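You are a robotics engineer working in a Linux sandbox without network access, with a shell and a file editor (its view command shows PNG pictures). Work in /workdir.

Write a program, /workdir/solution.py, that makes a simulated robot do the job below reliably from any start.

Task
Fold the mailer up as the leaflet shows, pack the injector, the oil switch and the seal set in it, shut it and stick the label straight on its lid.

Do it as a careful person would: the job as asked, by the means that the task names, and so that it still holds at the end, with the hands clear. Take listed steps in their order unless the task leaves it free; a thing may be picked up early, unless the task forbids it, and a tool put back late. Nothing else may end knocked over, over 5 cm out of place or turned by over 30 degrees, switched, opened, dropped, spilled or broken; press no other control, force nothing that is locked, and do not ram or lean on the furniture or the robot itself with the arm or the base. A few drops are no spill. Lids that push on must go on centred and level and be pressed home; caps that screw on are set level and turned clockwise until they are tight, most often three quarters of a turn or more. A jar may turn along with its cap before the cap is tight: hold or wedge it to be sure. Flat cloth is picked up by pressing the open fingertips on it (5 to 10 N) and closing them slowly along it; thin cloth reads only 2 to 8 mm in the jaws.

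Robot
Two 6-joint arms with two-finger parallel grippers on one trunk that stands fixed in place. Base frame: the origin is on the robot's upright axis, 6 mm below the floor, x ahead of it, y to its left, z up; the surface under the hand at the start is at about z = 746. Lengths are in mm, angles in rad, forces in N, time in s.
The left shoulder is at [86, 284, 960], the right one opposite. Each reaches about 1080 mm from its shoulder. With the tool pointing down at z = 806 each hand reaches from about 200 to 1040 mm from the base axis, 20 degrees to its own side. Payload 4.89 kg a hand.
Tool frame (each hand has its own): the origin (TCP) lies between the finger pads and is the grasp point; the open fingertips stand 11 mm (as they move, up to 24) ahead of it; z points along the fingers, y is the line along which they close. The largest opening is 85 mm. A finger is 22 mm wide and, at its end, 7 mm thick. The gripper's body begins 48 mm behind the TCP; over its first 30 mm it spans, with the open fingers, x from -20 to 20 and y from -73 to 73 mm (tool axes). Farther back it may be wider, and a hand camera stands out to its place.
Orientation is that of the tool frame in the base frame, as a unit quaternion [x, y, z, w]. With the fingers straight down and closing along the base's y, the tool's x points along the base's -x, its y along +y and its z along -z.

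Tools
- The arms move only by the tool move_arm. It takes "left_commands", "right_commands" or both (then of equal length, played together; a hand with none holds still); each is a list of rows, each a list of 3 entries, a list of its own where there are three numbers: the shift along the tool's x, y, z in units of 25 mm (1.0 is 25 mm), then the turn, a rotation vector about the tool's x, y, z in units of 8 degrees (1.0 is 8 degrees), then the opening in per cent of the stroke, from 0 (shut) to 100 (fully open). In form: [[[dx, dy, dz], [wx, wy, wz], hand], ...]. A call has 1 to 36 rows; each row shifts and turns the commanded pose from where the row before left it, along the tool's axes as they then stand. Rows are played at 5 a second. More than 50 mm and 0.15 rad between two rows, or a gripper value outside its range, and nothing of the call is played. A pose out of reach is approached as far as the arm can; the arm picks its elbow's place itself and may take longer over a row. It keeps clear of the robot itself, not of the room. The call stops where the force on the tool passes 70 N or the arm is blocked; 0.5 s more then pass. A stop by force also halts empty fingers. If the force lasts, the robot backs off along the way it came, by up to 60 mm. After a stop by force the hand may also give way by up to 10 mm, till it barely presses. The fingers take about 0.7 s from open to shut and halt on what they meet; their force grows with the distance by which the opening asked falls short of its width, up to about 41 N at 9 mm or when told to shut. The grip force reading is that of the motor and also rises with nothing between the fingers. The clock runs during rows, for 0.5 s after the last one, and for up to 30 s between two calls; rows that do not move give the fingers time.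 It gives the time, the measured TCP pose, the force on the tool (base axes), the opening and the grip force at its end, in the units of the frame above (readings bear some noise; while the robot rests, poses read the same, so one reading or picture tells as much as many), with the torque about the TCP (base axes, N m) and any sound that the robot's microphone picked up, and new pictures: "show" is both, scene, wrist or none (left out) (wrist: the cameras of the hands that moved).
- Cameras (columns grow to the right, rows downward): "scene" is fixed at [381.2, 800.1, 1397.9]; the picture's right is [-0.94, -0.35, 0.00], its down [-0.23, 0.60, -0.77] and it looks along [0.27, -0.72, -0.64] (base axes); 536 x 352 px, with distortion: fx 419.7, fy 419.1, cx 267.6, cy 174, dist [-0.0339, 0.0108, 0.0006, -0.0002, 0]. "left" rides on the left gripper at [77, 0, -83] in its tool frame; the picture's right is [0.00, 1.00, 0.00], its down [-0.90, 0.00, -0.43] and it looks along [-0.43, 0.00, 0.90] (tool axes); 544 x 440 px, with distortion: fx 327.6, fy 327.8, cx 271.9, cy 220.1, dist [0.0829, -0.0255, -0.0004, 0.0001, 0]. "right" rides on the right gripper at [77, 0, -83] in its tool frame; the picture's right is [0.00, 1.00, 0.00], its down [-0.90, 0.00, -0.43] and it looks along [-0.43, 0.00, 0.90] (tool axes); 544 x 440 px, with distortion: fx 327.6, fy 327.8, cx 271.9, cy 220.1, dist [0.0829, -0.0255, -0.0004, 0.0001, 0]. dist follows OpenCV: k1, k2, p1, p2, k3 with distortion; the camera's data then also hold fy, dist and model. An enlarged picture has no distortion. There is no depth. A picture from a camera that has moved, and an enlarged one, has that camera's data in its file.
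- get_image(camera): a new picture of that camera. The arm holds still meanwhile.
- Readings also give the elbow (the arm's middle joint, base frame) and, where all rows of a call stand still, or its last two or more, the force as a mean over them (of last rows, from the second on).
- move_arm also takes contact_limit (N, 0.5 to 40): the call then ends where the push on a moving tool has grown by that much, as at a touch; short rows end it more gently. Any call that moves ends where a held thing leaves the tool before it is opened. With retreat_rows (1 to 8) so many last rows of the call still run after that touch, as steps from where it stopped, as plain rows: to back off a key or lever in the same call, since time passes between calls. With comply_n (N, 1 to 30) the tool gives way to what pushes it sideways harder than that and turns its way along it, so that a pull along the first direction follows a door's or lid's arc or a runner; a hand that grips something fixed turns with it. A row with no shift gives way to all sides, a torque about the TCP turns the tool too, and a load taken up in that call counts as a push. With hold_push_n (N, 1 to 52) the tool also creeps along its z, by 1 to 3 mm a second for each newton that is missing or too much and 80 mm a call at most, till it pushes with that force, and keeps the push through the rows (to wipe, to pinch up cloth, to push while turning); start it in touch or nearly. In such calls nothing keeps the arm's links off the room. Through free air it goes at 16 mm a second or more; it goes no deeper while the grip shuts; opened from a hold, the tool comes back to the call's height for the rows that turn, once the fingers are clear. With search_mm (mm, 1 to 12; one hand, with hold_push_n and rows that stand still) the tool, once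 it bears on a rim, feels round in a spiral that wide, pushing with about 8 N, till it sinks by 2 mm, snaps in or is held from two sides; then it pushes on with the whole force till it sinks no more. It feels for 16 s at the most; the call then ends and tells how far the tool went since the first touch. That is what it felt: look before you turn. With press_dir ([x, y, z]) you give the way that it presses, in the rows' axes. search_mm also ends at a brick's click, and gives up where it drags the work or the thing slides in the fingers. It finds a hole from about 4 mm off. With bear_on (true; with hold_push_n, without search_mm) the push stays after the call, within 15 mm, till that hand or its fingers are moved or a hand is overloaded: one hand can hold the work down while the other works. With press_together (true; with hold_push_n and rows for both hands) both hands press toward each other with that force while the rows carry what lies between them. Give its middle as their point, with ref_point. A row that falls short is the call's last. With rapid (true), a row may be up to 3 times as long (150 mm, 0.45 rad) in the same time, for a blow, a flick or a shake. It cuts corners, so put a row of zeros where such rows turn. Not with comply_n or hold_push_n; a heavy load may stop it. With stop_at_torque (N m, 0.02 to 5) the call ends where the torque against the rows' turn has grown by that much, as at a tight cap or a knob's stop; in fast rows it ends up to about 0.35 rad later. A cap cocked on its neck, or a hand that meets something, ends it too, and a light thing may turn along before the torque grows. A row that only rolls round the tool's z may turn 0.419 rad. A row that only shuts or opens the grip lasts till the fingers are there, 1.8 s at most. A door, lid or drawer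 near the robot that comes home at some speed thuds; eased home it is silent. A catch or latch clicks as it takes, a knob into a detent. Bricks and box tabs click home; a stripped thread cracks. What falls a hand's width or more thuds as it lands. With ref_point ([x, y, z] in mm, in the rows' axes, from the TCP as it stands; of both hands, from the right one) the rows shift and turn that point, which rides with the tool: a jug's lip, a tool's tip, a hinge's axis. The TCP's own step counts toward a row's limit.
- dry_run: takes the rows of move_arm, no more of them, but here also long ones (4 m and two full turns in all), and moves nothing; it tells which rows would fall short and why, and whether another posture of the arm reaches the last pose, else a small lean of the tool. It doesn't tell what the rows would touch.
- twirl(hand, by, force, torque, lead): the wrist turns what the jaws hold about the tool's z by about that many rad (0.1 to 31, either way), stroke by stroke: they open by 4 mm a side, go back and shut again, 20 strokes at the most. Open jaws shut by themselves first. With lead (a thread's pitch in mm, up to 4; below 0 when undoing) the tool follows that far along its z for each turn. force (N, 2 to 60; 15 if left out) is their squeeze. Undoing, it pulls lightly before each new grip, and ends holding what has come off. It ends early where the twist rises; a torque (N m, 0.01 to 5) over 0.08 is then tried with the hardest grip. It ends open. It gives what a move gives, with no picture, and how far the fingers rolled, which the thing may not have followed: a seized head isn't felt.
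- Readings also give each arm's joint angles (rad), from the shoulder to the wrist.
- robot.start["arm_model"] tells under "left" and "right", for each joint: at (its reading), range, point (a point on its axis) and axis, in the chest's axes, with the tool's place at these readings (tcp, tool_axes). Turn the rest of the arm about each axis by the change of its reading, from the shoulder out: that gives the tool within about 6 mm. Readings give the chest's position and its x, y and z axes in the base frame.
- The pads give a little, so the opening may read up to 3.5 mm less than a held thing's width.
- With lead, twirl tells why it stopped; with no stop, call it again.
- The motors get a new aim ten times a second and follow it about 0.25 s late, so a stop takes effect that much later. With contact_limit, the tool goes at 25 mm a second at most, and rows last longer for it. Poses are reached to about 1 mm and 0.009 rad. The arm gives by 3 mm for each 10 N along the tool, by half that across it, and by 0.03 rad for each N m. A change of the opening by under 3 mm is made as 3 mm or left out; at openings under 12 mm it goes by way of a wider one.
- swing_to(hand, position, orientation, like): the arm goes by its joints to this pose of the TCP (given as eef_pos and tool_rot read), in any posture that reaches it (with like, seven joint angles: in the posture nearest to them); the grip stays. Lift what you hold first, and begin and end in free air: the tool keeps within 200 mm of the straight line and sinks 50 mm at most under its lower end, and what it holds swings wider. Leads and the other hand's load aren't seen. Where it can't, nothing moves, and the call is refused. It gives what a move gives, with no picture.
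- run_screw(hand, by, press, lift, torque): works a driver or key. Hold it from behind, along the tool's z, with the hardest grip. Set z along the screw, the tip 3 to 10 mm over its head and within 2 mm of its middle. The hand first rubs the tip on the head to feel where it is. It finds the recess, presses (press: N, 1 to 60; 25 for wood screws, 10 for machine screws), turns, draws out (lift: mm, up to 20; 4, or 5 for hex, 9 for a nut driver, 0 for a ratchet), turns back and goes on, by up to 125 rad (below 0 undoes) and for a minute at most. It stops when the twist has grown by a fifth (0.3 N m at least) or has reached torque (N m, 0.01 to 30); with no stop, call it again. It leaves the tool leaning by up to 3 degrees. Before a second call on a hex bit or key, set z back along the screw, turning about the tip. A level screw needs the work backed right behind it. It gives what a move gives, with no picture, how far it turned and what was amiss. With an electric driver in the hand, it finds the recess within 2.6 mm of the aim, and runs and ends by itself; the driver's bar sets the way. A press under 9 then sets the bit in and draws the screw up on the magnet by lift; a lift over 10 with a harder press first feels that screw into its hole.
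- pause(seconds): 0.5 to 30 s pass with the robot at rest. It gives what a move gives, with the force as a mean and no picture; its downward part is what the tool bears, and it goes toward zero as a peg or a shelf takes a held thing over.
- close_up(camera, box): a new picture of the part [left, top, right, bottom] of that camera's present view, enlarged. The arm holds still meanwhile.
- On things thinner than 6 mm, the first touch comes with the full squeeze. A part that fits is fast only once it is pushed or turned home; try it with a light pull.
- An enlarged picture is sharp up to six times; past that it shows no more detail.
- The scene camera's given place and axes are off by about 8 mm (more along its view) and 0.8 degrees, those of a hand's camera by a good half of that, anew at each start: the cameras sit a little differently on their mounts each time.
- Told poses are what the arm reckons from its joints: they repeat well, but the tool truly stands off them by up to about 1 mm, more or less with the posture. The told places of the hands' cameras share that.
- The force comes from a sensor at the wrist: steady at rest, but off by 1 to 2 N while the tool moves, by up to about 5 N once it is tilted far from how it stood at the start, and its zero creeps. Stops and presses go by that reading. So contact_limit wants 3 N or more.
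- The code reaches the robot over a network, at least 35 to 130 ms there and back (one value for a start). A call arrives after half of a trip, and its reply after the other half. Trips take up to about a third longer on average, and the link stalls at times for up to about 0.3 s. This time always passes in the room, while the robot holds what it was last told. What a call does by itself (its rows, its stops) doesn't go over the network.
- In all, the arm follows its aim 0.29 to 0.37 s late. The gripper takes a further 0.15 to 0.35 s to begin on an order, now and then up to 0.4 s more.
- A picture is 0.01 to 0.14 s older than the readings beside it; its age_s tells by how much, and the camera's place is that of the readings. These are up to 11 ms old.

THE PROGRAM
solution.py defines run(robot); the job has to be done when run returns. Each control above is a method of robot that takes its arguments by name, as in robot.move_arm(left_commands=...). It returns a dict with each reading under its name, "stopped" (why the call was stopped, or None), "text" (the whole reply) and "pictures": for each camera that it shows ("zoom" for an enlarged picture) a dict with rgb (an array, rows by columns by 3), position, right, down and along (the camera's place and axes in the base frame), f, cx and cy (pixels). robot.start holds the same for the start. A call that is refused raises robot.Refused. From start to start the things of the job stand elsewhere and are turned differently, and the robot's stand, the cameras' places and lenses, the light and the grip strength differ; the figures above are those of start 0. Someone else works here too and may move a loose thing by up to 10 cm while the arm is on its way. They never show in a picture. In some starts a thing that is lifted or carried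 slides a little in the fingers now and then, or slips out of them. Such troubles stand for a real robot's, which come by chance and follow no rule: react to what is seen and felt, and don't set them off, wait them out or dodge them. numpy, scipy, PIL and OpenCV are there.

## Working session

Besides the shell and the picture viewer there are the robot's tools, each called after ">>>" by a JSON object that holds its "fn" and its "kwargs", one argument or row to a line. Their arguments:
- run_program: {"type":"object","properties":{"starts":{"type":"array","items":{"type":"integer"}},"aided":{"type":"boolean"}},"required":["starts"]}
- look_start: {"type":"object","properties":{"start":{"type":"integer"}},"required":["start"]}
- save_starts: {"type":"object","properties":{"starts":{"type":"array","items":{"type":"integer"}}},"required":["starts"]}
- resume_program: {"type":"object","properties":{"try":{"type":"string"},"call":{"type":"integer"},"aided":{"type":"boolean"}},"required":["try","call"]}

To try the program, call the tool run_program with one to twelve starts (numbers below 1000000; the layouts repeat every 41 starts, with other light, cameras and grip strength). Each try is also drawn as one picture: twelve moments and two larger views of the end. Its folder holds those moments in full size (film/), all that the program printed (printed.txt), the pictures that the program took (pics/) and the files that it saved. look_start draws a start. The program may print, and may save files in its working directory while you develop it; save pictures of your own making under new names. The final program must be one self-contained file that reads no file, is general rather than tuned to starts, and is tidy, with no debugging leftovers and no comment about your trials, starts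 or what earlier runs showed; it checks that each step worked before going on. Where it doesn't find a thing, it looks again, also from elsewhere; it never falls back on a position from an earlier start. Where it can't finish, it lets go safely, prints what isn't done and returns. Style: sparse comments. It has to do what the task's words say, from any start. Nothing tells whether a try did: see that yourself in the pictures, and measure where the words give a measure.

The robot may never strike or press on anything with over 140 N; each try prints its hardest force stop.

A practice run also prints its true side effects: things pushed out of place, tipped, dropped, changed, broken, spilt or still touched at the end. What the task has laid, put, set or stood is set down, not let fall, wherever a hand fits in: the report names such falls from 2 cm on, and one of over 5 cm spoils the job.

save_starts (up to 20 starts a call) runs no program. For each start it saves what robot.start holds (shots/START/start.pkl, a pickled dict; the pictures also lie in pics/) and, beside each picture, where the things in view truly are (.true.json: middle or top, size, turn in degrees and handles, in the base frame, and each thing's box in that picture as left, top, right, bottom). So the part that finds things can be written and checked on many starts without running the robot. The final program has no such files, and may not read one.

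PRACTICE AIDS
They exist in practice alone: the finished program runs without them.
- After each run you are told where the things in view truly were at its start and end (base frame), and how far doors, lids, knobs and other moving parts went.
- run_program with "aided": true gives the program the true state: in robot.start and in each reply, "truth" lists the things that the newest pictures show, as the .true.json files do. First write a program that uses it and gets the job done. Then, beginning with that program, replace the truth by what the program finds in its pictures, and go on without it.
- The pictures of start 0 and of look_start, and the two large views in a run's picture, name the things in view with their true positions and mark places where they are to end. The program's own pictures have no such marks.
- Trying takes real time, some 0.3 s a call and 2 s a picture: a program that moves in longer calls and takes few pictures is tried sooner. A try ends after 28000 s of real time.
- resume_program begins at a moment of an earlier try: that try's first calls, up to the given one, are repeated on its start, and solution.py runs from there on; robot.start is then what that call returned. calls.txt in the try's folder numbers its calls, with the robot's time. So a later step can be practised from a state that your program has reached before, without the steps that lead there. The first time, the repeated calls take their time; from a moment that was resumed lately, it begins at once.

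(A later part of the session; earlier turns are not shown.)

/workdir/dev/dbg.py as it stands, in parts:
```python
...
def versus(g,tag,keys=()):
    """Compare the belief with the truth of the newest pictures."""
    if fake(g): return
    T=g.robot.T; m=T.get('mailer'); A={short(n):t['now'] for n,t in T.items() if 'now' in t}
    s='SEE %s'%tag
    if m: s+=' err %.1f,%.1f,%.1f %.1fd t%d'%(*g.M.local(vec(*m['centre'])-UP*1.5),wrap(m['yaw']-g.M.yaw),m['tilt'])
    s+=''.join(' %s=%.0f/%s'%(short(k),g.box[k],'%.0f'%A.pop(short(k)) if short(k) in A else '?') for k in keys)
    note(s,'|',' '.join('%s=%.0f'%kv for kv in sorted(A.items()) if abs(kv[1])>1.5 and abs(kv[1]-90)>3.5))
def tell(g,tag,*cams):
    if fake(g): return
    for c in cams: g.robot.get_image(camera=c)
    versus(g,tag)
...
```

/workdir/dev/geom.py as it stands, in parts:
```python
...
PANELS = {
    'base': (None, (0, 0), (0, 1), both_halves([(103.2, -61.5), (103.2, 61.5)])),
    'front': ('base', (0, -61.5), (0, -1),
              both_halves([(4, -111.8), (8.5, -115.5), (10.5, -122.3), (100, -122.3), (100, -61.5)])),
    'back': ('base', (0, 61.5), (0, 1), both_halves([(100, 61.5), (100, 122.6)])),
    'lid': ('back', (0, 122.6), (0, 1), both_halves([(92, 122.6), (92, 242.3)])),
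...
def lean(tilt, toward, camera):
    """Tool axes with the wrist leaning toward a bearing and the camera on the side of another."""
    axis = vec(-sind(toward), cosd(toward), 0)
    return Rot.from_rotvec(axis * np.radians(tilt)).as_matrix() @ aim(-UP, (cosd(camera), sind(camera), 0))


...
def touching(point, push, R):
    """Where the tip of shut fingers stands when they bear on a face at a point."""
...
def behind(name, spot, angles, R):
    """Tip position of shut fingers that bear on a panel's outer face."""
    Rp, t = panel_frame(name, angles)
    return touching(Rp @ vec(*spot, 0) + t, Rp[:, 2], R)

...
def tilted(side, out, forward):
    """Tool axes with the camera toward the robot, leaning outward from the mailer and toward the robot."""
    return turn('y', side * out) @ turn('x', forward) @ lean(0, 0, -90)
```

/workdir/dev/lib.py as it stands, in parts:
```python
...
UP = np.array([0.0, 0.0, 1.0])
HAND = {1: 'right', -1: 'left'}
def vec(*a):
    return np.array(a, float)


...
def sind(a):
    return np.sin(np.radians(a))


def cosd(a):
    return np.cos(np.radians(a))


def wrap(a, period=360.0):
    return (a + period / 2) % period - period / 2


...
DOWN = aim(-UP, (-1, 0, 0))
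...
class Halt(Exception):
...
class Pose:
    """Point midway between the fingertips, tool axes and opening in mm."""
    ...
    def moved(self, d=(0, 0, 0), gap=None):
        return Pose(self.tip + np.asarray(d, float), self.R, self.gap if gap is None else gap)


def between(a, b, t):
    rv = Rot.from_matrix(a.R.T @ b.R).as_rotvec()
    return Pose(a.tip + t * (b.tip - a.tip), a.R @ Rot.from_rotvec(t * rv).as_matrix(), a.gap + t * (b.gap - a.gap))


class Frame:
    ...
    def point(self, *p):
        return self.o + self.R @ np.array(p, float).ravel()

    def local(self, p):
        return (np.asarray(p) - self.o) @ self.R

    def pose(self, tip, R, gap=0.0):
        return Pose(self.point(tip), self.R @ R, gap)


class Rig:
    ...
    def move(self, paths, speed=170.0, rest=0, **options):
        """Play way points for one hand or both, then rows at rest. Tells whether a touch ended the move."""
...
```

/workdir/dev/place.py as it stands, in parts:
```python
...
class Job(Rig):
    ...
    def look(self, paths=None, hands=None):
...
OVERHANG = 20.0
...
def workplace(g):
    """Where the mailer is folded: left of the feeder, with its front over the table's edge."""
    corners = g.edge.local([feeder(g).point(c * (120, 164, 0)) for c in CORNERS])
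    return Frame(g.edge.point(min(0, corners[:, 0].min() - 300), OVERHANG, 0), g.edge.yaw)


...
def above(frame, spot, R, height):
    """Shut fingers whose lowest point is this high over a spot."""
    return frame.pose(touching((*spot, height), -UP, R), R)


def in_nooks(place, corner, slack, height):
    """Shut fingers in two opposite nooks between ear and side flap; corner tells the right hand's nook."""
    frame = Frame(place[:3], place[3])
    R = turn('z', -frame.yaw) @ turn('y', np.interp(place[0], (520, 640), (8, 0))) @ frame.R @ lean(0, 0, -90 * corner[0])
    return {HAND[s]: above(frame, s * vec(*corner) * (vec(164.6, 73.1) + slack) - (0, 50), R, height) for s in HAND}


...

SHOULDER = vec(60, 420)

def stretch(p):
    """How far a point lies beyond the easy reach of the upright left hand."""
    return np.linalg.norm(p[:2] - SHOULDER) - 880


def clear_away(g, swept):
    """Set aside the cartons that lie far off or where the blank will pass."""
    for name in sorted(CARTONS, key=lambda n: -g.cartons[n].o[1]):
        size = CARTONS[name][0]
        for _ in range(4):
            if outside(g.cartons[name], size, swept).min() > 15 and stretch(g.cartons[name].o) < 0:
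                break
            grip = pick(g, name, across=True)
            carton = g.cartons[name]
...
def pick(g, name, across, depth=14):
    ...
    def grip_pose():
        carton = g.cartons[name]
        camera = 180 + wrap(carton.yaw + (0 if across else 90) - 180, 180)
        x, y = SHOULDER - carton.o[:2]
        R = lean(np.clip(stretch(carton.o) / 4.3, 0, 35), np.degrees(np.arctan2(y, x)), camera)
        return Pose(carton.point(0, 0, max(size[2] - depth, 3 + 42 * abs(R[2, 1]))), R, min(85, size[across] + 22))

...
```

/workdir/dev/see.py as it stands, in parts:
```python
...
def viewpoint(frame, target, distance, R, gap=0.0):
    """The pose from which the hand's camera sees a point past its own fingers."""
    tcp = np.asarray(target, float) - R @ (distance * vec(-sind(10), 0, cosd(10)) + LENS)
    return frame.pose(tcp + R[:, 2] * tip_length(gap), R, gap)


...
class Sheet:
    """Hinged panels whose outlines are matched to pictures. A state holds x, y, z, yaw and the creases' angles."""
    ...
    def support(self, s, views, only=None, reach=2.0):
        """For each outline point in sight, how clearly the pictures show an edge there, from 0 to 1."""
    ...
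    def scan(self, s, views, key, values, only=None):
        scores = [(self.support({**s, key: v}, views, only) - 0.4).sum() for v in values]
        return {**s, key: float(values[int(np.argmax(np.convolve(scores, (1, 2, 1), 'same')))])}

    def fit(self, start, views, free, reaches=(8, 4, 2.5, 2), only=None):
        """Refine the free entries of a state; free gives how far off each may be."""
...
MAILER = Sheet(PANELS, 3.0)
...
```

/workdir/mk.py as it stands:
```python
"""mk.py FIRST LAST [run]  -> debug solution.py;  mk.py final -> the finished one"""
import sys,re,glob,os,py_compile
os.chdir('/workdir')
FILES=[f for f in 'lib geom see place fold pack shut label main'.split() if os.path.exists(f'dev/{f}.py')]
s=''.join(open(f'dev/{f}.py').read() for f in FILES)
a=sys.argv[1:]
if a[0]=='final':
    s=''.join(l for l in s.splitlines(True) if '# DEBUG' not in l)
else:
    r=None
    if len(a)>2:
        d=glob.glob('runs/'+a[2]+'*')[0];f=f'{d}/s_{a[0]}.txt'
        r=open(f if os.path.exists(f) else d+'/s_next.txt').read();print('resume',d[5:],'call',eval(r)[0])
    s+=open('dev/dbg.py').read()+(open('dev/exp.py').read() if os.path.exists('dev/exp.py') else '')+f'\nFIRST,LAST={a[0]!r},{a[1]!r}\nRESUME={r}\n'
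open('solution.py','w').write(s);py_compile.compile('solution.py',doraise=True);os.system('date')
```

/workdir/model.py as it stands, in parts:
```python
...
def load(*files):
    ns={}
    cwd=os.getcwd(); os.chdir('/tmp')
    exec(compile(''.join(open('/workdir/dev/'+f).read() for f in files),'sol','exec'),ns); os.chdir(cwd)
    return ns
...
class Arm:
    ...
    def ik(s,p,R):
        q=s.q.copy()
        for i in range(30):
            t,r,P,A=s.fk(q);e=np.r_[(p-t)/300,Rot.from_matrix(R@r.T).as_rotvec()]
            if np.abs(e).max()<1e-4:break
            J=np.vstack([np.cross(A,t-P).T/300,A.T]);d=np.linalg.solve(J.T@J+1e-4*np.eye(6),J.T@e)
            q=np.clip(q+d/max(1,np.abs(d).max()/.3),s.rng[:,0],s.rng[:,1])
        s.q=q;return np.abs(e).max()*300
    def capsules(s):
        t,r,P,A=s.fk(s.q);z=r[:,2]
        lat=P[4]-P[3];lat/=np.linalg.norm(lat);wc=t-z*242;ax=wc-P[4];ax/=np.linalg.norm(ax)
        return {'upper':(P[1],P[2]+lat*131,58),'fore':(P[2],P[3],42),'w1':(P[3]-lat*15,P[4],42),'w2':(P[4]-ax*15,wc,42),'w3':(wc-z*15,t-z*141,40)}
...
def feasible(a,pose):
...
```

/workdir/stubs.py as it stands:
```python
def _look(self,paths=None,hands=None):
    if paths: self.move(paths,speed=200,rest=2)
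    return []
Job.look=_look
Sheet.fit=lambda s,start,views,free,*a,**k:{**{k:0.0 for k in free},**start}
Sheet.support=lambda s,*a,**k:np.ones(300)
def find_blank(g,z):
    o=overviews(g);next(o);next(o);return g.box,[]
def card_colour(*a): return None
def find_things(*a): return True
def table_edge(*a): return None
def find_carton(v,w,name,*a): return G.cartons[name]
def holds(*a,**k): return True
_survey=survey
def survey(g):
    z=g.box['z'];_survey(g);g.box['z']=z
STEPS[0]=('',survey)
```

```bash
cd /workdir && cat > dev/exp.py <<'E'
_slide=slide
def slide(g,path):
    r=_slide(g,path);print(path[0].round(),r.round(),len(path),{h:p.tip.round() for h,p in g.at.items()});return r
E
python3 off.py place_blank place_blank 5 20 | cut -c1-200; rm dev/exp.py
```

```text
[ 715. -162.  734.   24.] [ 690. -125.  734.   -5.] 30 {'right': array([ 508., -240.,  775.]), 'left': array([ 864., -109.,  775.])}
[ 690. -125.  734.   -5.] [614.  -7. 734. -95.] 23 {'right': array([ 467., -165.,  775.]), 'left': array([658., 161., 775.])}
slide:10<slide:1 r REACH -652 x1@5; r JOINT2 0 x1@5; r JOINT1 0 x1@5; r FORE/things 9 x1@5; r JOINT3 0 x1@5; r SHOULDER -32 x1@5; l REACH -676 x1@20; l JOINT2 0 x1@20; l JOINT3 0 x1@20; l SHOULDER -32
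slide:11<slide:1 r REACH -627 x1@5; r JOINT3 0 x1@5; r JOINT2 0 x1@5; r SHOULDER -32 x1@5; l REACH -468 x1@20; l JOINT2 0 x1@20; l W3/things -37 x1@20; l SHOULDER -32 x1@20
slide:13<slide:1 r REACH -624 x1@5; r JOINT3 0 x1@5; r JOINT2 0 x1@5; r SHOULDER -32 x1@5; l REACH -573 x1@20; l JOINT2 0 x1@20; l W3/things -37 x1@20; l SHOULDER -32 x1@20
slide:14<slide:1 r REACH -630 x1@5; r JOINT3 0 x1@5; r JOINT2 0 x1@5; r SHOULDER -32 x1@5; l REACH -600 x1@20; l JOINT2 0 x1@20; l W3/things -38 x1@20; l SHOULDER -32 x1@20
locate_blank:2<place_blank:14 r REACH -699 x1@5; r JOINT3 0 x1@5; r SHOULDER -32 x1@5; r JOINT2 0 x1@5; r SING 13 x1@5; l REACH -905 x1@20; l JOINT2 0 x1@20; l W2/things -36 x1@20; l W3/things -37 x1@
time [56, 56]
```

```bash
cd /workdir && python3 - <<'E'
s=open('dev/place.py').read()
a=s.index('def in_nooks');b=s.index('def slide')
s=s[:a]+'''def stretch(p, side=-1):
    """How far a point lies beyond the easy reach of an upright hand."""
    return np.linalg.norm(p[:2] - (60, -420 * side)) - 880


def reaching(p, side, camera):
    """Tool axes as upright as the arm's reach allows at this point."""
    tilt = np.interp(stretch(p, side), (-500, -420, 0, 150), (-8, 0, 0, 35))
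    return lean(tilt, np.degrees(np.arctan2(-420 * side - p[1], 60 - p[0])), camera)


def in_nooks(place, corner, slack, height):
    """Shut fingers in two opposite nooks between ear and side flap; corner tells the right hand's nook."""
    poses = {}
    for side, hand in HAND.items():
        p = Frame(place[:3], place[3]).point(*side * vec(*corner) * (vec(164.6, 73.1) + slack) - (0, 50), height)
        R = reaching(p, side, place[3] - 90 * corner[0])
        poses[hand] = Pose((*p[:2], touching(p, -UP, R)[2]), R, 0)
    return poses


'''+s[b:]
a=s.index('SHOULDER = vec');b=s.index('def clear_away')
s=s[:a]+s[b:]
s=s.replace("""        camera = 180 + wrap(carton.yaw + (0 if across else 90) - 180, 180)
        x, y = SHOULDER - carton.o[:2]
        R = lean(np.clip(stretch(carton.o) / 4.3, 0, 35), np.degrees(np.arctan2(y, x)), camera)
""","""        R = reaching(carton.o, -1, 180 + wrap(carton.yaw + (0 if across else 90) - 180, 180))
""")
open('dev/place.py','w').write(s)
E
python3 off.py place_blank place_blank
```

```text
time [12, 42, 43, 24, 29, 56, 43, 31, 42, 11, 25, 43, 29, 41, 56, 43, 44, 26, 58, 11, 56, 39, 12, 41, 27, 43, 59, 60, 38]
```

```bash
cd /workdir && for r in 021 025 026; do echo "== $r"; sed -n '/^def main/,$p' runs/${r}_start0/solution.py | cut -c1-190; done; grep TRUTH runs/021_start0/log.txt | cut -c1-150
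```

```text
== 021
def main(g):
    g.angles={'front':80,'back':60}
    M=g.M=Frame((497,72,746),-85.4)
    if fake(g): g.move({'left':above(g,(-50,12),lean(35,-160,-90),3),'right':on_front_arc(g,60)}); print('---')
    g.move({'right':[on_front_arc(g,a) for a in np.linspace(60,155,7)]},speed=80,rest=45)
    check(g,'held',cam='right')
    g.move({'right':[on_front_arc(g,a) for a in np.linspace(155,60,7)]},speed=80)
    check(g,'free',cam='right')
    rise(g,'right',100)
    rise(g, 'left', 40)
    hold(g, 'left', (-205, 15), lean(25, 180, -90), by=30)
    R=lean(50,0,-90)
    g.move({'right':[M.pose((200,-60,170),lean(15,-60,-30)),M.pose((200,200,150),R),on_back_arc(g,45)]})
    bend_back(g,153,45)
    g.move({'right':[M.pose((0,150,120),lean(42,70,-20)),M.pose((180,150,120),lean(35,48,-90))]})
    rise(g,'left',40)
    hold(g,'left',(-50,-10),lean(30,180,-90),by=30)
    fold_ear(g,1,1,142)
    fold_ear(g,1,-1,142)
    if not fake(g): tframe(g,cams=('right','scene'))
    rise(g,'left',90)
    drag(g,Frame((468,70,746),-90),{'left':(-200,10),'right':(200,10)})
    if not fake(g): tframe(g,cams=('right','scene'))
    rise(g,'left',50)
    hold(g,'left',(-50,12),lean(30,-170,-90),by=90)
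    roll_side(g,1)
    check(g,'end')
== 025
def main(g):
    g.angles={'front':83,'back':83,('front ear',1):90,('back ear',1):90}
    M=g.M=Frame((480,71,746),-87)
    if fake(g): g.move({'right':M.pose((200,10,60),lean(0,0,-90)),'left':M.pose((-200,10,110),lean(0,0,-90))}); print('---')
    sync(g)
    hold(g,'left',(-50,12),lean(30,-170,-90),by=90)
    roll_side(g,1)
    latch(g,1)
    rise(g,'left',90)
    g.move({'left':M.pose((-220,20,130),lean(35,180,-90))})
    V=lean(0,0,-90)
    g.move({'right':[M.pose((100,0,100),V,40),M.pose((100,0,28),V,40)]})
    g.move({'right':M.pose((100,0,28),V,0)},rest=4)
    M=g.M=Frame((478,10,746),-90)
    g.move({'right':M.pose((100,0,27),V,0)},speed=80,rest=1)
    tell(g,'shifted','right')
    fold_ear(g,-1,1,135)
    fold_ear(g,-1,-1,135)
    roll_side(g,-1)
    latch(g,-1)
    rise(g,'right',120)
    tell(g,'end','left','right','scene')
== 026
def main(g):
    out=[]
    for o in (0,20,35,50):
      for f in (-15,0,20,38):
        for y,z in ((0,770),(120,770),(230,720),(330,800)):
            R=tilted(-1,o,f)
            t=[g.at['left']]+[Pose((x,y,z),R,85) for x in range(650,140,-25)]
            rows=[[(a.R.T @ (b.tcp - a.tcp) / 25).tolist(),(Rot.from_matrix(a.R.T @ b.R).as_rotvec(degrees=True) / 8).tolist(),100] for a, b in zip(t, t[1:])]
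            r=g.robot.dry_run(left_commands=rows)
            out.append((o,f,y,z,r['text'],{k:v for k,v in r.items() if k not in('text','pictures')}))
    pickle.dump(out,open('dry.pkl','wb'))
TRUTH held [498.0, 72.0, 747.0] -85.0 0 back=60 front=147 Lfront ear=-28 lid=3 Rfront ear=-28
TRUTH free [498.0, 72.0, 747.0] -85.0 0 back=60 front=87 Lfront ear=-13 Llid wing=-1 lid=3 Rfront ear=-13
TRUTH over [495.0, 72.0, 747.0] -86.0 0 back=144 front=87 Lback ear=-19 Lfront ear=-13 Llid wing=-1 lid=4 Rback ear=-19
TRUTH free [495.0, 72.0, 748.0] -86.0 0 back=85 Lback ear=-7 Lfront ear=-13 Llid wing=-1 lid=4 Rback ear=-7
TRUTH ear held [495.0, 72.0, 747.0] -86.0 0 back=83 front=87 Lback ear=-7 Lfront ear=-13 Rback ear=145 Rfront ear=-13
TRUTH ear [495.0, 72.0, 747.0] -86.0 0 back=82 front=87 Lback ear=-7 Lfront ear=-13 Rback ear=83
TRUTH ear held [495.0, 72.0, 747.0] -86.0 0 back=82 front=84 Lback ear=-7 Lfront ear=-13 Rback ear=83 Rfront ear=138
TRUTH ear [495.0, 72.0, 747.0] -86.0 0 back=82 front=84 Lback ear=-7 Lfront ear=-13 Rfront ear=79
TRUTH  [495.0, 72.0, 747.0] -86.0 0 {'front wall': 83.8, 'back wall': 81.6, 'left front ear': -12.7, 'right front ear': 78.7, 'left back ear': -6.6}
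TRUTH  [477.0, 70.0, 747.0] -88.0 0 {'left back ear': -6.6, 'right front ear': 78.6, 'left front ear': -12.7, 'right back ear': 82.8}
TRUTH (90, 10) [480.0, 71.0, 747.0] -87.0 0 back=80 front=81 Lback ear=-7 Lfront ear=-13 Rfront ear=89 Rinner=6 Router=87 Rtop=7
TRUTH (90, 90) [480.0, 71.0, 747.0] -87.0 0 back=81 front=82 Lback ear=-7 Lfront ear=-13 Rback ear=94 Rfront ear=93 Rinner=13 Router=90 Rtop=71
TRUTH (90, 135) [480.0, 71.0, 747.0] -87.0 0 back=82 front=82 Lback ear=-7 Lfront ear=-13 Rback ear=92 Rfront ear=92 Rinner=58 Router=89 Rtop=74
TRUTH (90, 165) [480.0, 71.0, 747.0] -87.0 0 back=82 front=82 Lback ear=-7 Lfront ear=-13 Rback ear=89 Rfront ear=89 Rinner=92 Router=89 Rtop=73
TRUTH (90, 180) [480.0, 71.0, 747.0] -87.0 0 back=83 front=83 Lback ear=-7 Lfront ear=-13 Rback ear=90 Rfront ear=90 Rinner=105 Router=90 Rtop=70
TRUTH squeezed [480.0, 71.0, 747.0] -87.0 0 back=83 front=83 Lback ear=-7 Lfront ear=-13 Rback ear=90 Rfront ear=90 Rinner=111 Router=90 Rtop=69
TRUTH left [480.0, 71.0, 747.0] -87.0 0 back=83 front=83 Lback ear=-7 Lfront ear=-13 Rfront ear=81 Rinner=62 Router=50 Rtop=40
TRUTH end [480.0, 71.0, 747.0] -87.0 0 back=83 front=83 Lback ear=-7 Rfront ear=81 Rinner=62 Router=50 Rtop=40
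```

```bash
cd /workdir && cat > dev/fold.py <<'E'


def hold(g, hand, spot, R):
    """Pin the card to the table."""
    g.move({hand: [above(g.M, spot, R, 45), above(g.M, spot, R, 9)]})
    g.move({hand: above(g.M, spot, R, -8)}, speed=30)


def rise(g, hand, by):
    g.move({hand: [g.at[hand].moved(UP * 14), g.at[hand].moved(UP * by)]}, speed=100)


def carried_by(name):
    return [name] + [n for child, panel in PANELS.items() if panel[0] == name for n in carried_by(child)]


def measure(g, views, ranges):
    """Update the mailer's place and the angles of the panels named, which lie within the ranges given."""
    state = g.box
    for name, (low, high) in ranges.items():
        state = MAILER.scan(state, views, name, np.arange(low, high, 1.0), carried_by(name))
    loose = {n: 2 for n in PANELS if abs(state.get(n, 0)) > 20}
    loose.update({n: 5 for name in ranges for n in carried_by(name)})
    g.box = MAILER.fit(state, views, dict(x=5, y=5, yaw=2) | loose, (12, 8, 4, 2.5, 2))
    versus(g, 'measure %.2f' % MAILER.support(g.box, views).mean(), [n for n in loose if abs(g.box[n]) > 3])  # DEBUG
    if MAILER.support(g.box, views).mean() < 0.5:
        raise Halt('the mailer is not as expected')


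def on_tuck(g, back):
    r = np.interp(back, (0, 90), (206, 196))
    return g.M.pose((66, 61.5 + r * cosd(back) + 12.5 * sind(back), 1.5 + r * sind(back) - 10 * cosd(back)),
                    lean(50, 0, -90))


def on_back(g, back):
    R = lean(np.interp(back, (70, 135), (42, 5)), 70, -20)
    return g.M.pose(behind('back', (0, 108), {'back': back}, R), R)


def on_front(g, front):
    R = lean(np.interp(front, (30, 110), (32, 5)), -90, 0)
    return g.M.pose(behind('front', (45, -108), {'front': front}, R), R)


def start_back(g):
    """Tip the blank over the table's edge to get a finger under its far end, and break the back crease."""
    M, upright, R = g.M, lean(0, 0, -90), lean(50, 0, -90)
    lever = 100 - g.edge.local(M.o)[1]
    g.move({'left': [above(M, (-10, -100), upright, z) for z in (60, 7)],
            'right': [M.pose((135, 272, 120), R), M.pose((110, 272, 12), R)]})
    g.move({'left': above(M, (-10, -100), upright, 3 - 0.23 * lever)}, speed=20, rest=1)
    g.move({'right': M.pose((66, 270, 10), R)}, speed=60)
    g.move({'left': above(M, (-10, -100), upright, 10)}, speed=30)
    rise(g, 'left', 40)
    hold(g, 'left', (-50, 15), lean(30, 180, -90))
    g.box['back'] = 75
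    g.move({'right': [on_tuck(g, a) for a in (15, 30, 45, 60, 75)]}, speed=120)
    g.box['back'] = 35
    g.move({'right': [on_tuck(g, a) for a in (60, 45, 28)]}, speed=120)
    rise(g, 'left', 40)


def raise_back(g):
    start_back(g)
    hold(g, 'left', (-205, 15), lean(25, 180, -90))
    bend = 135
    for _ in range(4):
        M, R, start = g.M, lean(20, 20, -50), g.box['back'] - 10
        g.box['back'] = 128
        g.move({'right': [on_tuck(g, a) for a in np.linspace(start, 130, 8)]}, speed=150)
        g.move({'right': [M.pose(behind('lid', (50, 205), {'back': 127}, R), R), on_back(g, 128)]}, speed=100)
        g.box['back'] = bend
        g.move({'right': on_back(g, bend)}, speed=40, rest=40)
        tell(g, 'held %d' % bend, 'scene', 'right')  # DEBUG
        g.box['back'] = 85
        g.move({'right': [on_back(g, a) for a in np.linspace(bend, 65, 6)]}, speed=60)
        aside = M.pose((210, 170, 150), lean(40, 30, -80))
        views = g.look({'right': [M.pose((30, 190, 120), g.at['right'].R), aside,
                                  viewpoint(M, (70, 50, 70), 340, tilted(1, 42, 0))]})
        measure(g, views, {'back': (40, 110)})
        if g.box['back'] > 84 or bend >= 160:
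            break
        bend = min(160, bend + 1.2 * (88 - g.box['back']))
        g.move({'right': [aside, on_tuck(g, g.box['back'] - 20).moved(110 * M.R[:, 0]), on_tuck(g, g.box['back'] - 20)]})
    g.bend = bend
    rise(g, 'left', 90)


def raise_front(g):
    R = lean(32, -90, 0)
    g.move({'left': g.M.pose((-80, -10, 100), lean(35, -160, -90))})
    hold(g, 'left', (-50, 12), lean(35, -160, -90))
    g.move({'right': [g.M.pose((60, -150, 70), R), g.M.pose((45, -145, -36), R)]}, speed=200)
    g.move({'right': g.M.pose((45, -115, -36), R)}, speed=60)
    bend, start = g.bend, 0
    for _ in range(3):
        g.box['front'] = bend
        g.move({'right': [on_front(g, a) for a in np.linspace(start, bend, 11)]}, speed=60, rest=40)
        tell(g, 'held %d' % bend, 'right')  # DEBUG
        g.box['front'] = 85
        g.move({'right': [on_front(g, a) for a in np.linspace(bend, 55, 7)]}, speed=60)
        views = g.look({'right': [g.at['right'].moved(UP * 60), viewpoint(g.M, (70, -20, 30), 280, tilted(1, 25, 0))]})
        measure(g, views, {'front': (40, 110)})
        if g.box['front'] > 85 or bend >= 160:
            break
        bend, start = min(160, bend + 1.2 * (90 - g.box['front'])), 55
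        g.move({'right': [on_front(g, start).moved(UP * 60), on_front(g, start)]})
E
cat > dev/main.py <<'E'


STEPS = [('finding the things', survey), ('laying out the mailer', place_blank), ('raising the back wall', raise_back),
         ('raising the front wall', raise_front)]
E
cat >> stubs.py <<'E'
Sheet.scan=lambda s,st,*a,**k:st
E
python3 off.py raise_back raise_front
```

```text
start_back:14<raise_back:1 r KNUCKLE/tuck -1 x29@9
raise_back:7 r LINK/tuck 3 x29@10
raise_back:15 r CAM/wing+ -10 x29@90; r CAM/lid -5 x23@90; r CAM/tuck -21 x29@24; r REACH -868 x2@92; r JOINT1 0 x2@21; r W3/things -36 x2@21; r JOINT3 0 x2@21; r SHOULDER -31 x2@21; r JOINT2 0 x1@21
raise_front:5 r KNUCKLE/front 3 x29@13; r w2/TRUNK -56 x11@92; r w3/TRUNK -9 x4@91; r w1/TRUNK -41 x6@92; r REACH -341 x2@92; r JOINT3 0 x2@21; r fore/TRUNK 9 x1@21
raise_front:9 r KNUCKLE/front 2 x29@13; r w2/TRUNK -49 x4@92; r REACH -481 x2@21; r JOINT3 0 x2@21; r w1/TRUNK -34 x2@92; r SHOULDER -32 x2@21; r JOINT2 0 x1@21
raise_front:4 r w2/TRUNK -50 x12@92; r w3/TRUNK -14 x6@91; r w1/TRUNK -35 x7@92; r REACH -706 x2@21; r JOINT2 0 x2@21; r SHOULDER -32 x2@21; r JOINT3 0 x2@21; r fore/TRUNK 6 x2@21
raise_back:13 r REACH -727 x2@92; r JOINT2 0 x2@21; r JOINT1 0 x2@21; r FORE/things 7 x1@21; r W3/things -34 x2@21
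raise_front:12 r REACH -481 x2@21; r JOINT2 0 x1@21; r SHOULDER -32 x2@21; r JOINT3 0 x2@21
raise_front:13 r REACH -638 x2@21; r JOINT3 0 x2@21; r SHOULDER -32 x2@92; r JOINT2 0 x2@21
raise_front:18 r REACH -637 x2@21; r JOINT2 0 x2@21; r SHOULDER -32 x2@92; r JOINT3 0 x2@21
raise_front:2 l JOINT2 1 x1@91; l SHOULDER -20 x1@91
hold:2<raise_front:3 l JOINT2 2 x1@91; l SHOULDER -13 x1@91
hold:3<raise_front:3 l SHOULDER 1 x1@91
time [121, 121, 121, 121, 121, 121, 121, 121, 121, 121, 121, 121, 121, 121, 121, 121, 121, 121, 121, 121, 121, 121, 121, 121, 121, 121, 121, 121, 121]
```

```bash
cd /workdir && cat > reach.py <<'E'
"""ok(hand, fn(g)->[poses]) : which extreme workplaces fail"""
import model,numpy as np,pickle,os
ns=model.load(*[f+'.py' for f in 'lib geom see place fold pack shut label'.split() if os.path.exists(f'/workdir/dev/{f}.py')]);globals().update(ns)
W=[]
L=pickle.load(open('/workdir/layouts.pkl','rb'))
class G: pass
for n,l in L.items():
    g=G();g.label=dict(zip(('x','y','yaw'),l['label']),z=l['z']+75);g.edge=Frame((l['edge'][0],0,l['z']),l['edge'][1]);g.M=workplace(g);g.n=n;g.box={};W.append(g)
X=[]
for x,yaw,y,z in ((400,-83,0,731),(400,-97,0,750),(400,-83,150,731),(400,-97,150,750),(600,-97,150,731),(600,-83,150,750),(600,-83,0,750)):
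    g=G();g.edge=Frame((x,0,z),yaw);g.M=Frame(g.edge.point(-y,OVERHANG,0),yaw);g.n='%d/%d/%d'%(x,-yaw,y);g.box={};X.append(g)
def ok(hand,fn,S=X):
    out=''
    for g in S:
        a=model.Arm(hand);P=fn(g);h=Pose(g.M.point(0,50,200),DOWN,0)
        for t in (0,.5): q=between(h,P[0],t);a.ik(q.tcp,q.R)
        out+='.' if all(model.feasible(a,p) for p in P) else 'X'
    return out
E
python3 - <<'E'
from reach import *
print([(g.n,*g.M.o[:2].round().astype(int).tolist()) for g in W]);print([g.n for g in X])
for tilt,tw in ((32,-90),(35,-60),(40,-45),(35,-45),(45,-35),(50,-30),(55,-22),(45,-25),(60,-18)):
    R=lean(tilt,tw,0)
    print(tilt,tw,round(np.degrees(np.arctan(np.tan(np.radians(tilt))*sind(-tw)))),[ok('right',lambda g:[g.M.pose((u,-140,-30),R),g.M.pose((u,-100,30),R)]) for u in (45,80)])
for tilt,tw in ((42,70),(36,55),(30,70),(40,40),(45,30)):
    R=lean(tilt,tw,0)
    print(tilt,tw,[ok('right',lambda g:[g.M.pose((u,85,45),R),g.M.pose((u+60,120,100),R)]) for u in (0,60)])
E
```

```text
[(0, 453, 107), (1, 558, -1), (2, 447, 0), (3, 488, 75), (4, 562, 109), (5, 499, -1), (6, 574, 1), (7, 478, 103), (8, 480, -2), (9, 537, 14), (10, 463, 2), (11, 499, 36), (12, 453, -2), (13, 480, 4), (14, 447, 0), (15, 509, 43), (16, 439, 146), (17, 528, 67), (18, 587, 0), (19, 472, 0), (20, 564, -2), (21, 603, 82), (22, 568, 77), (23, 591, -1), (24, 463, 5), (25, 515, 73)]
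['400/83/0', '400/97/0', '400/83/150', '400/97/150', '600/97/150', '600/83/150', '600/83/0']
32 -90 32 ['XXX....', 'XXX....']
35 -60 31 ['XXX....', 'XXX....']
40 -45 31 ['XXXX...', 'XXXX...']
35 -45 26 ['XXXX...', 'XXXX...']
45 -35 30 ['XXXX...', 'XXXX...']
50 -30 31 ['XXXX...', 'XXXX...']
55 -22 28 ['XXXX...', 'XXXX...']
45 -25 23 ['XXXX...', 'XXXX...']
60 -18 28 ['XXXX...', 'XXXX...']
42 70 ['....XXX', '....XXX']
36 55 ['.....X.', '.....X.']
30 70 ['....XX.', '.....X.']
40 40 ['.......', '.......']
45 30 ['.......', '.......']
```

```bash
cd /workdir && python3 - <<'E'
from reach import *
a=model.Arm('right');g=X[0]
for R in (lean(32,-90,0),lean(45,-35,0)):
  p=g.M.pose((45,-140,-30),R)
  for t in (0,.5,1): q=between(Pose(g.M.point(0,50,200),DOWN,0),p,t);e=a.ik(q.tcp,q.R)
  print(e,np.degrees(a.q).round(),{k:(p.round().tolist(),q.round().tolist()) for k,(p,q,r) in a.capsules().items()})
import pickle
for o,f,y,z,t,r in pickle.load(open('runs/026_start0/dry.pkl','rb')):
    if f==38 and y<200 and o<40: print(o,f,y,z,t[:230].replace('\n',' '))
E
```

```text
0.0016390380247912617 [ 54.  42. 145. 210. 113. -48.] {'upper': ([-51.0, -338.0, 960.0], [117.0, -110.0, 1276.0]), 'fore': ([222.0, -187.0, 1276.0], [194.0, -226.0, 887.0]), 'w1': ([206.0, -235.0, 887.0], [92.0, -150.0, 887.0]), 'w2': ([84.0, -162.0, 881.0], [146.0, -76.0, 927.0]), 'w3': ([138.0, -77.0, 940.0], [199.0, -70.0, 841.0])}
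0.0005692297779660294 [ 20.  71. 156. 263.  62. -67.] {'upper': ([12.0, -291.0, 960.0], [388.0, -150.0, 1099.0]), 'fore': ([434.0, -273.0, 1099.0], [167.0, -372.0, 829.0]), 'w1': ([173.0, -387.0, 829.0], [123.0, -253.0, 829.0]), 'w2': ([112.0, -258.0, 820.0], [198.0, -226.0, 889.0]), 'w3': ([193.0, -235.0, 900.0], [232.0, -162.0, 818.0])}
0 38 0 770 left hand would fall short: row 1, 2, 3, 4, 5, 6, 7, 8, 9, 18, 19, 20, 21 (row 1: the arm would meet the other arm; short by 118.0 mm and 0.401 rad; no clear posture reaches the last pose from here)
0 38 120 770 left hand would fall short: row 18, 19, 20, 21 (row 18: the arm would meet the robot's body; short by 10.0 mm and 0.0 rad; no clear posture reaches the last pose from here)
20 38 0 770 left hand would fall short: row 18, 19, 20, 21 (row 18: the arm would meet the robot's body; short by 27.0 mm and 0.0 rad; no clear posture reaches the last pose from here)
20 38 120 770 left hand would fall short: row 18, 19, 20, 21 (row 18: the arm would meet the robot's body; short by 27.0 mm and 0.0 rad; no clear posture reaches the last pose from here)
35 38 0 770 left hand would fall short: row 15, 16, 17, 18, 19, 20, 21 (row 15: joint 6 at its end (1 is at the shoulder); short by 18.0 mm and 0.017 rad; no clear posture reaches the last pose from here)
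35 38 120 770 left hand would fall short: row 17, 18, 19, 20, 21 (row 17: the arm would meet the robot's body; short by 18.0 mm and 0.0 rad; no clear posture reaches the last pose from here)
```

```bash
cd /workdir && python3 - <<'E'
s=open('dev/fold.py').read()
s=s.replace("R = lean(np.interp(back, (70, 135), (42, 5)), 70, -20)\n    return g.M.pose(behind('back', (0, 108)","R = lean(np.interp(back, (70, 135), (42, 5)), 45, 5)\n    return g.M.pose(behind('back', (10, 108)")
s=s.replace("""(30, 110), (32, 5)), -90, 0)
    return g.M.pose(behind('front', (45, -108), {'front': front}, R), R)""","""(30, 110), (29, 5)), -90, 0)
    return g.M.pose(behind('front', (40, -np.interp(front, (0, 60), (117, 108))), {'front': front}, R), R)""")
s=s.replace("""    R = lean(32, -90, 0)
    g.move({'left': g.M.pose((-80, -10, 100), lean(35, -160, -90))})
    hold(g, 'left', (-50, 12), lean(35, -160, -90))
    g.move({'right': [g.M.pose((60, -150, 70), R), g.M.pose((45, -145, -36), R)]}, speed=200)
    g.move({'right': g.M.pose((45, -115, -36), R)}, speed=60)
""","""    g.move({'left': g.M.pose((-70, 0, 100), lean(30, -170, -90))})
    hold(g, 'left', (-50, 12), lean(30, -170, -90))
    under, out = on_front(g, 0).moved(UP * -8), -g.M.R[:, 1]
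    g.move({'right': [under.moved(20 * out + UP * 90), under.moved(20 * out + UP * 5)]})
    g.move({'right': under}, speed=60)
""")
s=s.replace("""        aside = M.pose((210, 170, 150), lean(40, 30, -80))
        views = g.look({'right': [M.pose((30, 190, 120), g.at['right'].R), aside,""","""        aside = M.pose((220, 130, 150), lean(42, 15, -50))
        views = g.look({'right': [M.pose((120, 135, 100), g.at['right'].R), aside,""")
s=s.replace("np.linspace(bend, 65, 6)","np.linspace(bend, 70, 6)")
s=s.replace("        g.box['back'] = 85\n","        g.box['back'] = bend - 59\n").replace("        g.box['front'] = 85\n","        g.box['front'] = bend - 59\n")
open('dev/fold.py','w').write(s)
E
python3 off.py raise_back raise_front 0 2 16 21 23 90 91 92
```

```text
start_back:14<raise_back:1 r KNUCKLE/tuck -1 x8@2
raise_back:7 r LINK/tuck 3 x8@21
raise_back:13 r LINK/lid -8 x8@2
raise_back:15 r LINK/lid -8 x8@91; r PALM/wing+ -19 x8@21; r PALM/lid -12 x8@90; r W3/things -3 x8@92; r KNUCKLE/lid -8 x7@16; r LINK/wing+ -8 x8@90; r KNUCKLE/wing+ -6 x3@16
hold:2<raise_front:2 l SBOX/lid -4 x8@91; l SBOX/wing- -5 x8@91
hold:3<raise_front:2 l SBOX/lid -4 x8@91; l SBOX/wing- -4 x8@16
raise_front:4 r w1/TRUNK -4 x1@91; r w2/TRUNK -5 x1@91; r w3/TRUNK 7 x1@91
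raise_front:5 r w1/TRUNK 3 x1@91; r w2/TRUNK 1 x1@91; r w3/TRUNK 10 x1@91
raise_front:9 r w2/TRUNK 8 x1@91
time [105, 105, 105, 105, 105, 106, 105, 106]
```

```bash
cd /workdir && python3 - <<'E'
s=open('dev/fold.py').read()
s=s.replace("R = lean(np.interp(back, (70, 135), (42, 5)), 45, 5)\n    return g.M.pose(behind('back', (10, 108)","R = lean(7, 70, -20)\n    return g.M.pose(behind('back', (0, 108)")
a=s.index("        M, R, start = g.M, lean(20, 20, -50)");b=s.index("    g.bend = bend")
s=s[:a]+'''        R, aside = lean(20, 20, -50), 110 * g.M.R[:, 0]
        arc = [on_tuck(g, a) for a in np.linspace(g.box['back'] - 10, 130, 8)]
        down = [g.M.pose(behind('lid', (50, 205), {'back': 127}, R), R), on_back(g, 128)]
        g.box['back'] = 128
        g.move({'right': arc}, speed=150)
        g.move({'right': down}, speed=100)
        g.box['back'] = bend
        g.move({'right': on_back(g, bend)}, speed=40, rest=40)
        tell(g, 'held %d' % bend, 'right')  # DEBUG
        g.box['back'] = 128
        g.move({'right': down[-1]}, speed=60)
        g.move({'right': [down[0], arc[-1]]}, speed=100)
        g.box['back'] = bend - 59
        arc = [on_tuck(g, a) for a in np.linspace(130, 62, 6)]
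        g.move({'right': arc}, speed=120)
        views = g.look({'right': [arc[-1].moved(aside), viewpoint(g.M, (70, 50, 70), 360, tilted(1, 45, 0))]})
        measure(g, views, {'back': (40, 110)})
        if g.box['back'] > 84 or bend >= 160:
            break
        bend = min(160, bend + 1.2 * (88 - g.box['back']))
        start = on_tuck(g, g.box['back'] - 10)
        g.move({'right': [start.moved(aside), start]})
'''+s[b:]
s=s.replace("lean(30, -170, -90)","lean(30, -163, -90)").replace("(-50, 12)","(-50, 9)")
open('dev/fold.py','w').write(s)
E
python3 off.py raise_back raise_front 0 2 16 21 23 90 91 92; python3 mk.py survey raise_front
```

```text
start_back:14<raise_back:1 r KNUCKLE/tuck -1 x8@2
raise_back:9 r LINK/tuck 3 x8@21
raise_back:19 r KNUCKLE/tuck 3 x8@2
hold:2<raise_front:2 l SBOX/wing- 3 x8@91
hold:3<raise_front:2 l SBOX/wing- 4 x8@91
raise_front:4 r w1/TRUNK -4 x1@91; r w2/TRUNK -5 x1@91; r w3/TRUNK 7 x1@91
raise_front:5 r w1/TRUNK 3 x1@91; r w2/TRUNK 1 x1@91; r w3/TRUNK 10 x1@91
raise_front:9 r w2/TRUNK 8 x1@91
time [106, 106, 106, 106, 106, 106, 106, 106]
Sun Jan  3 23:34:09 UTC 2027
```

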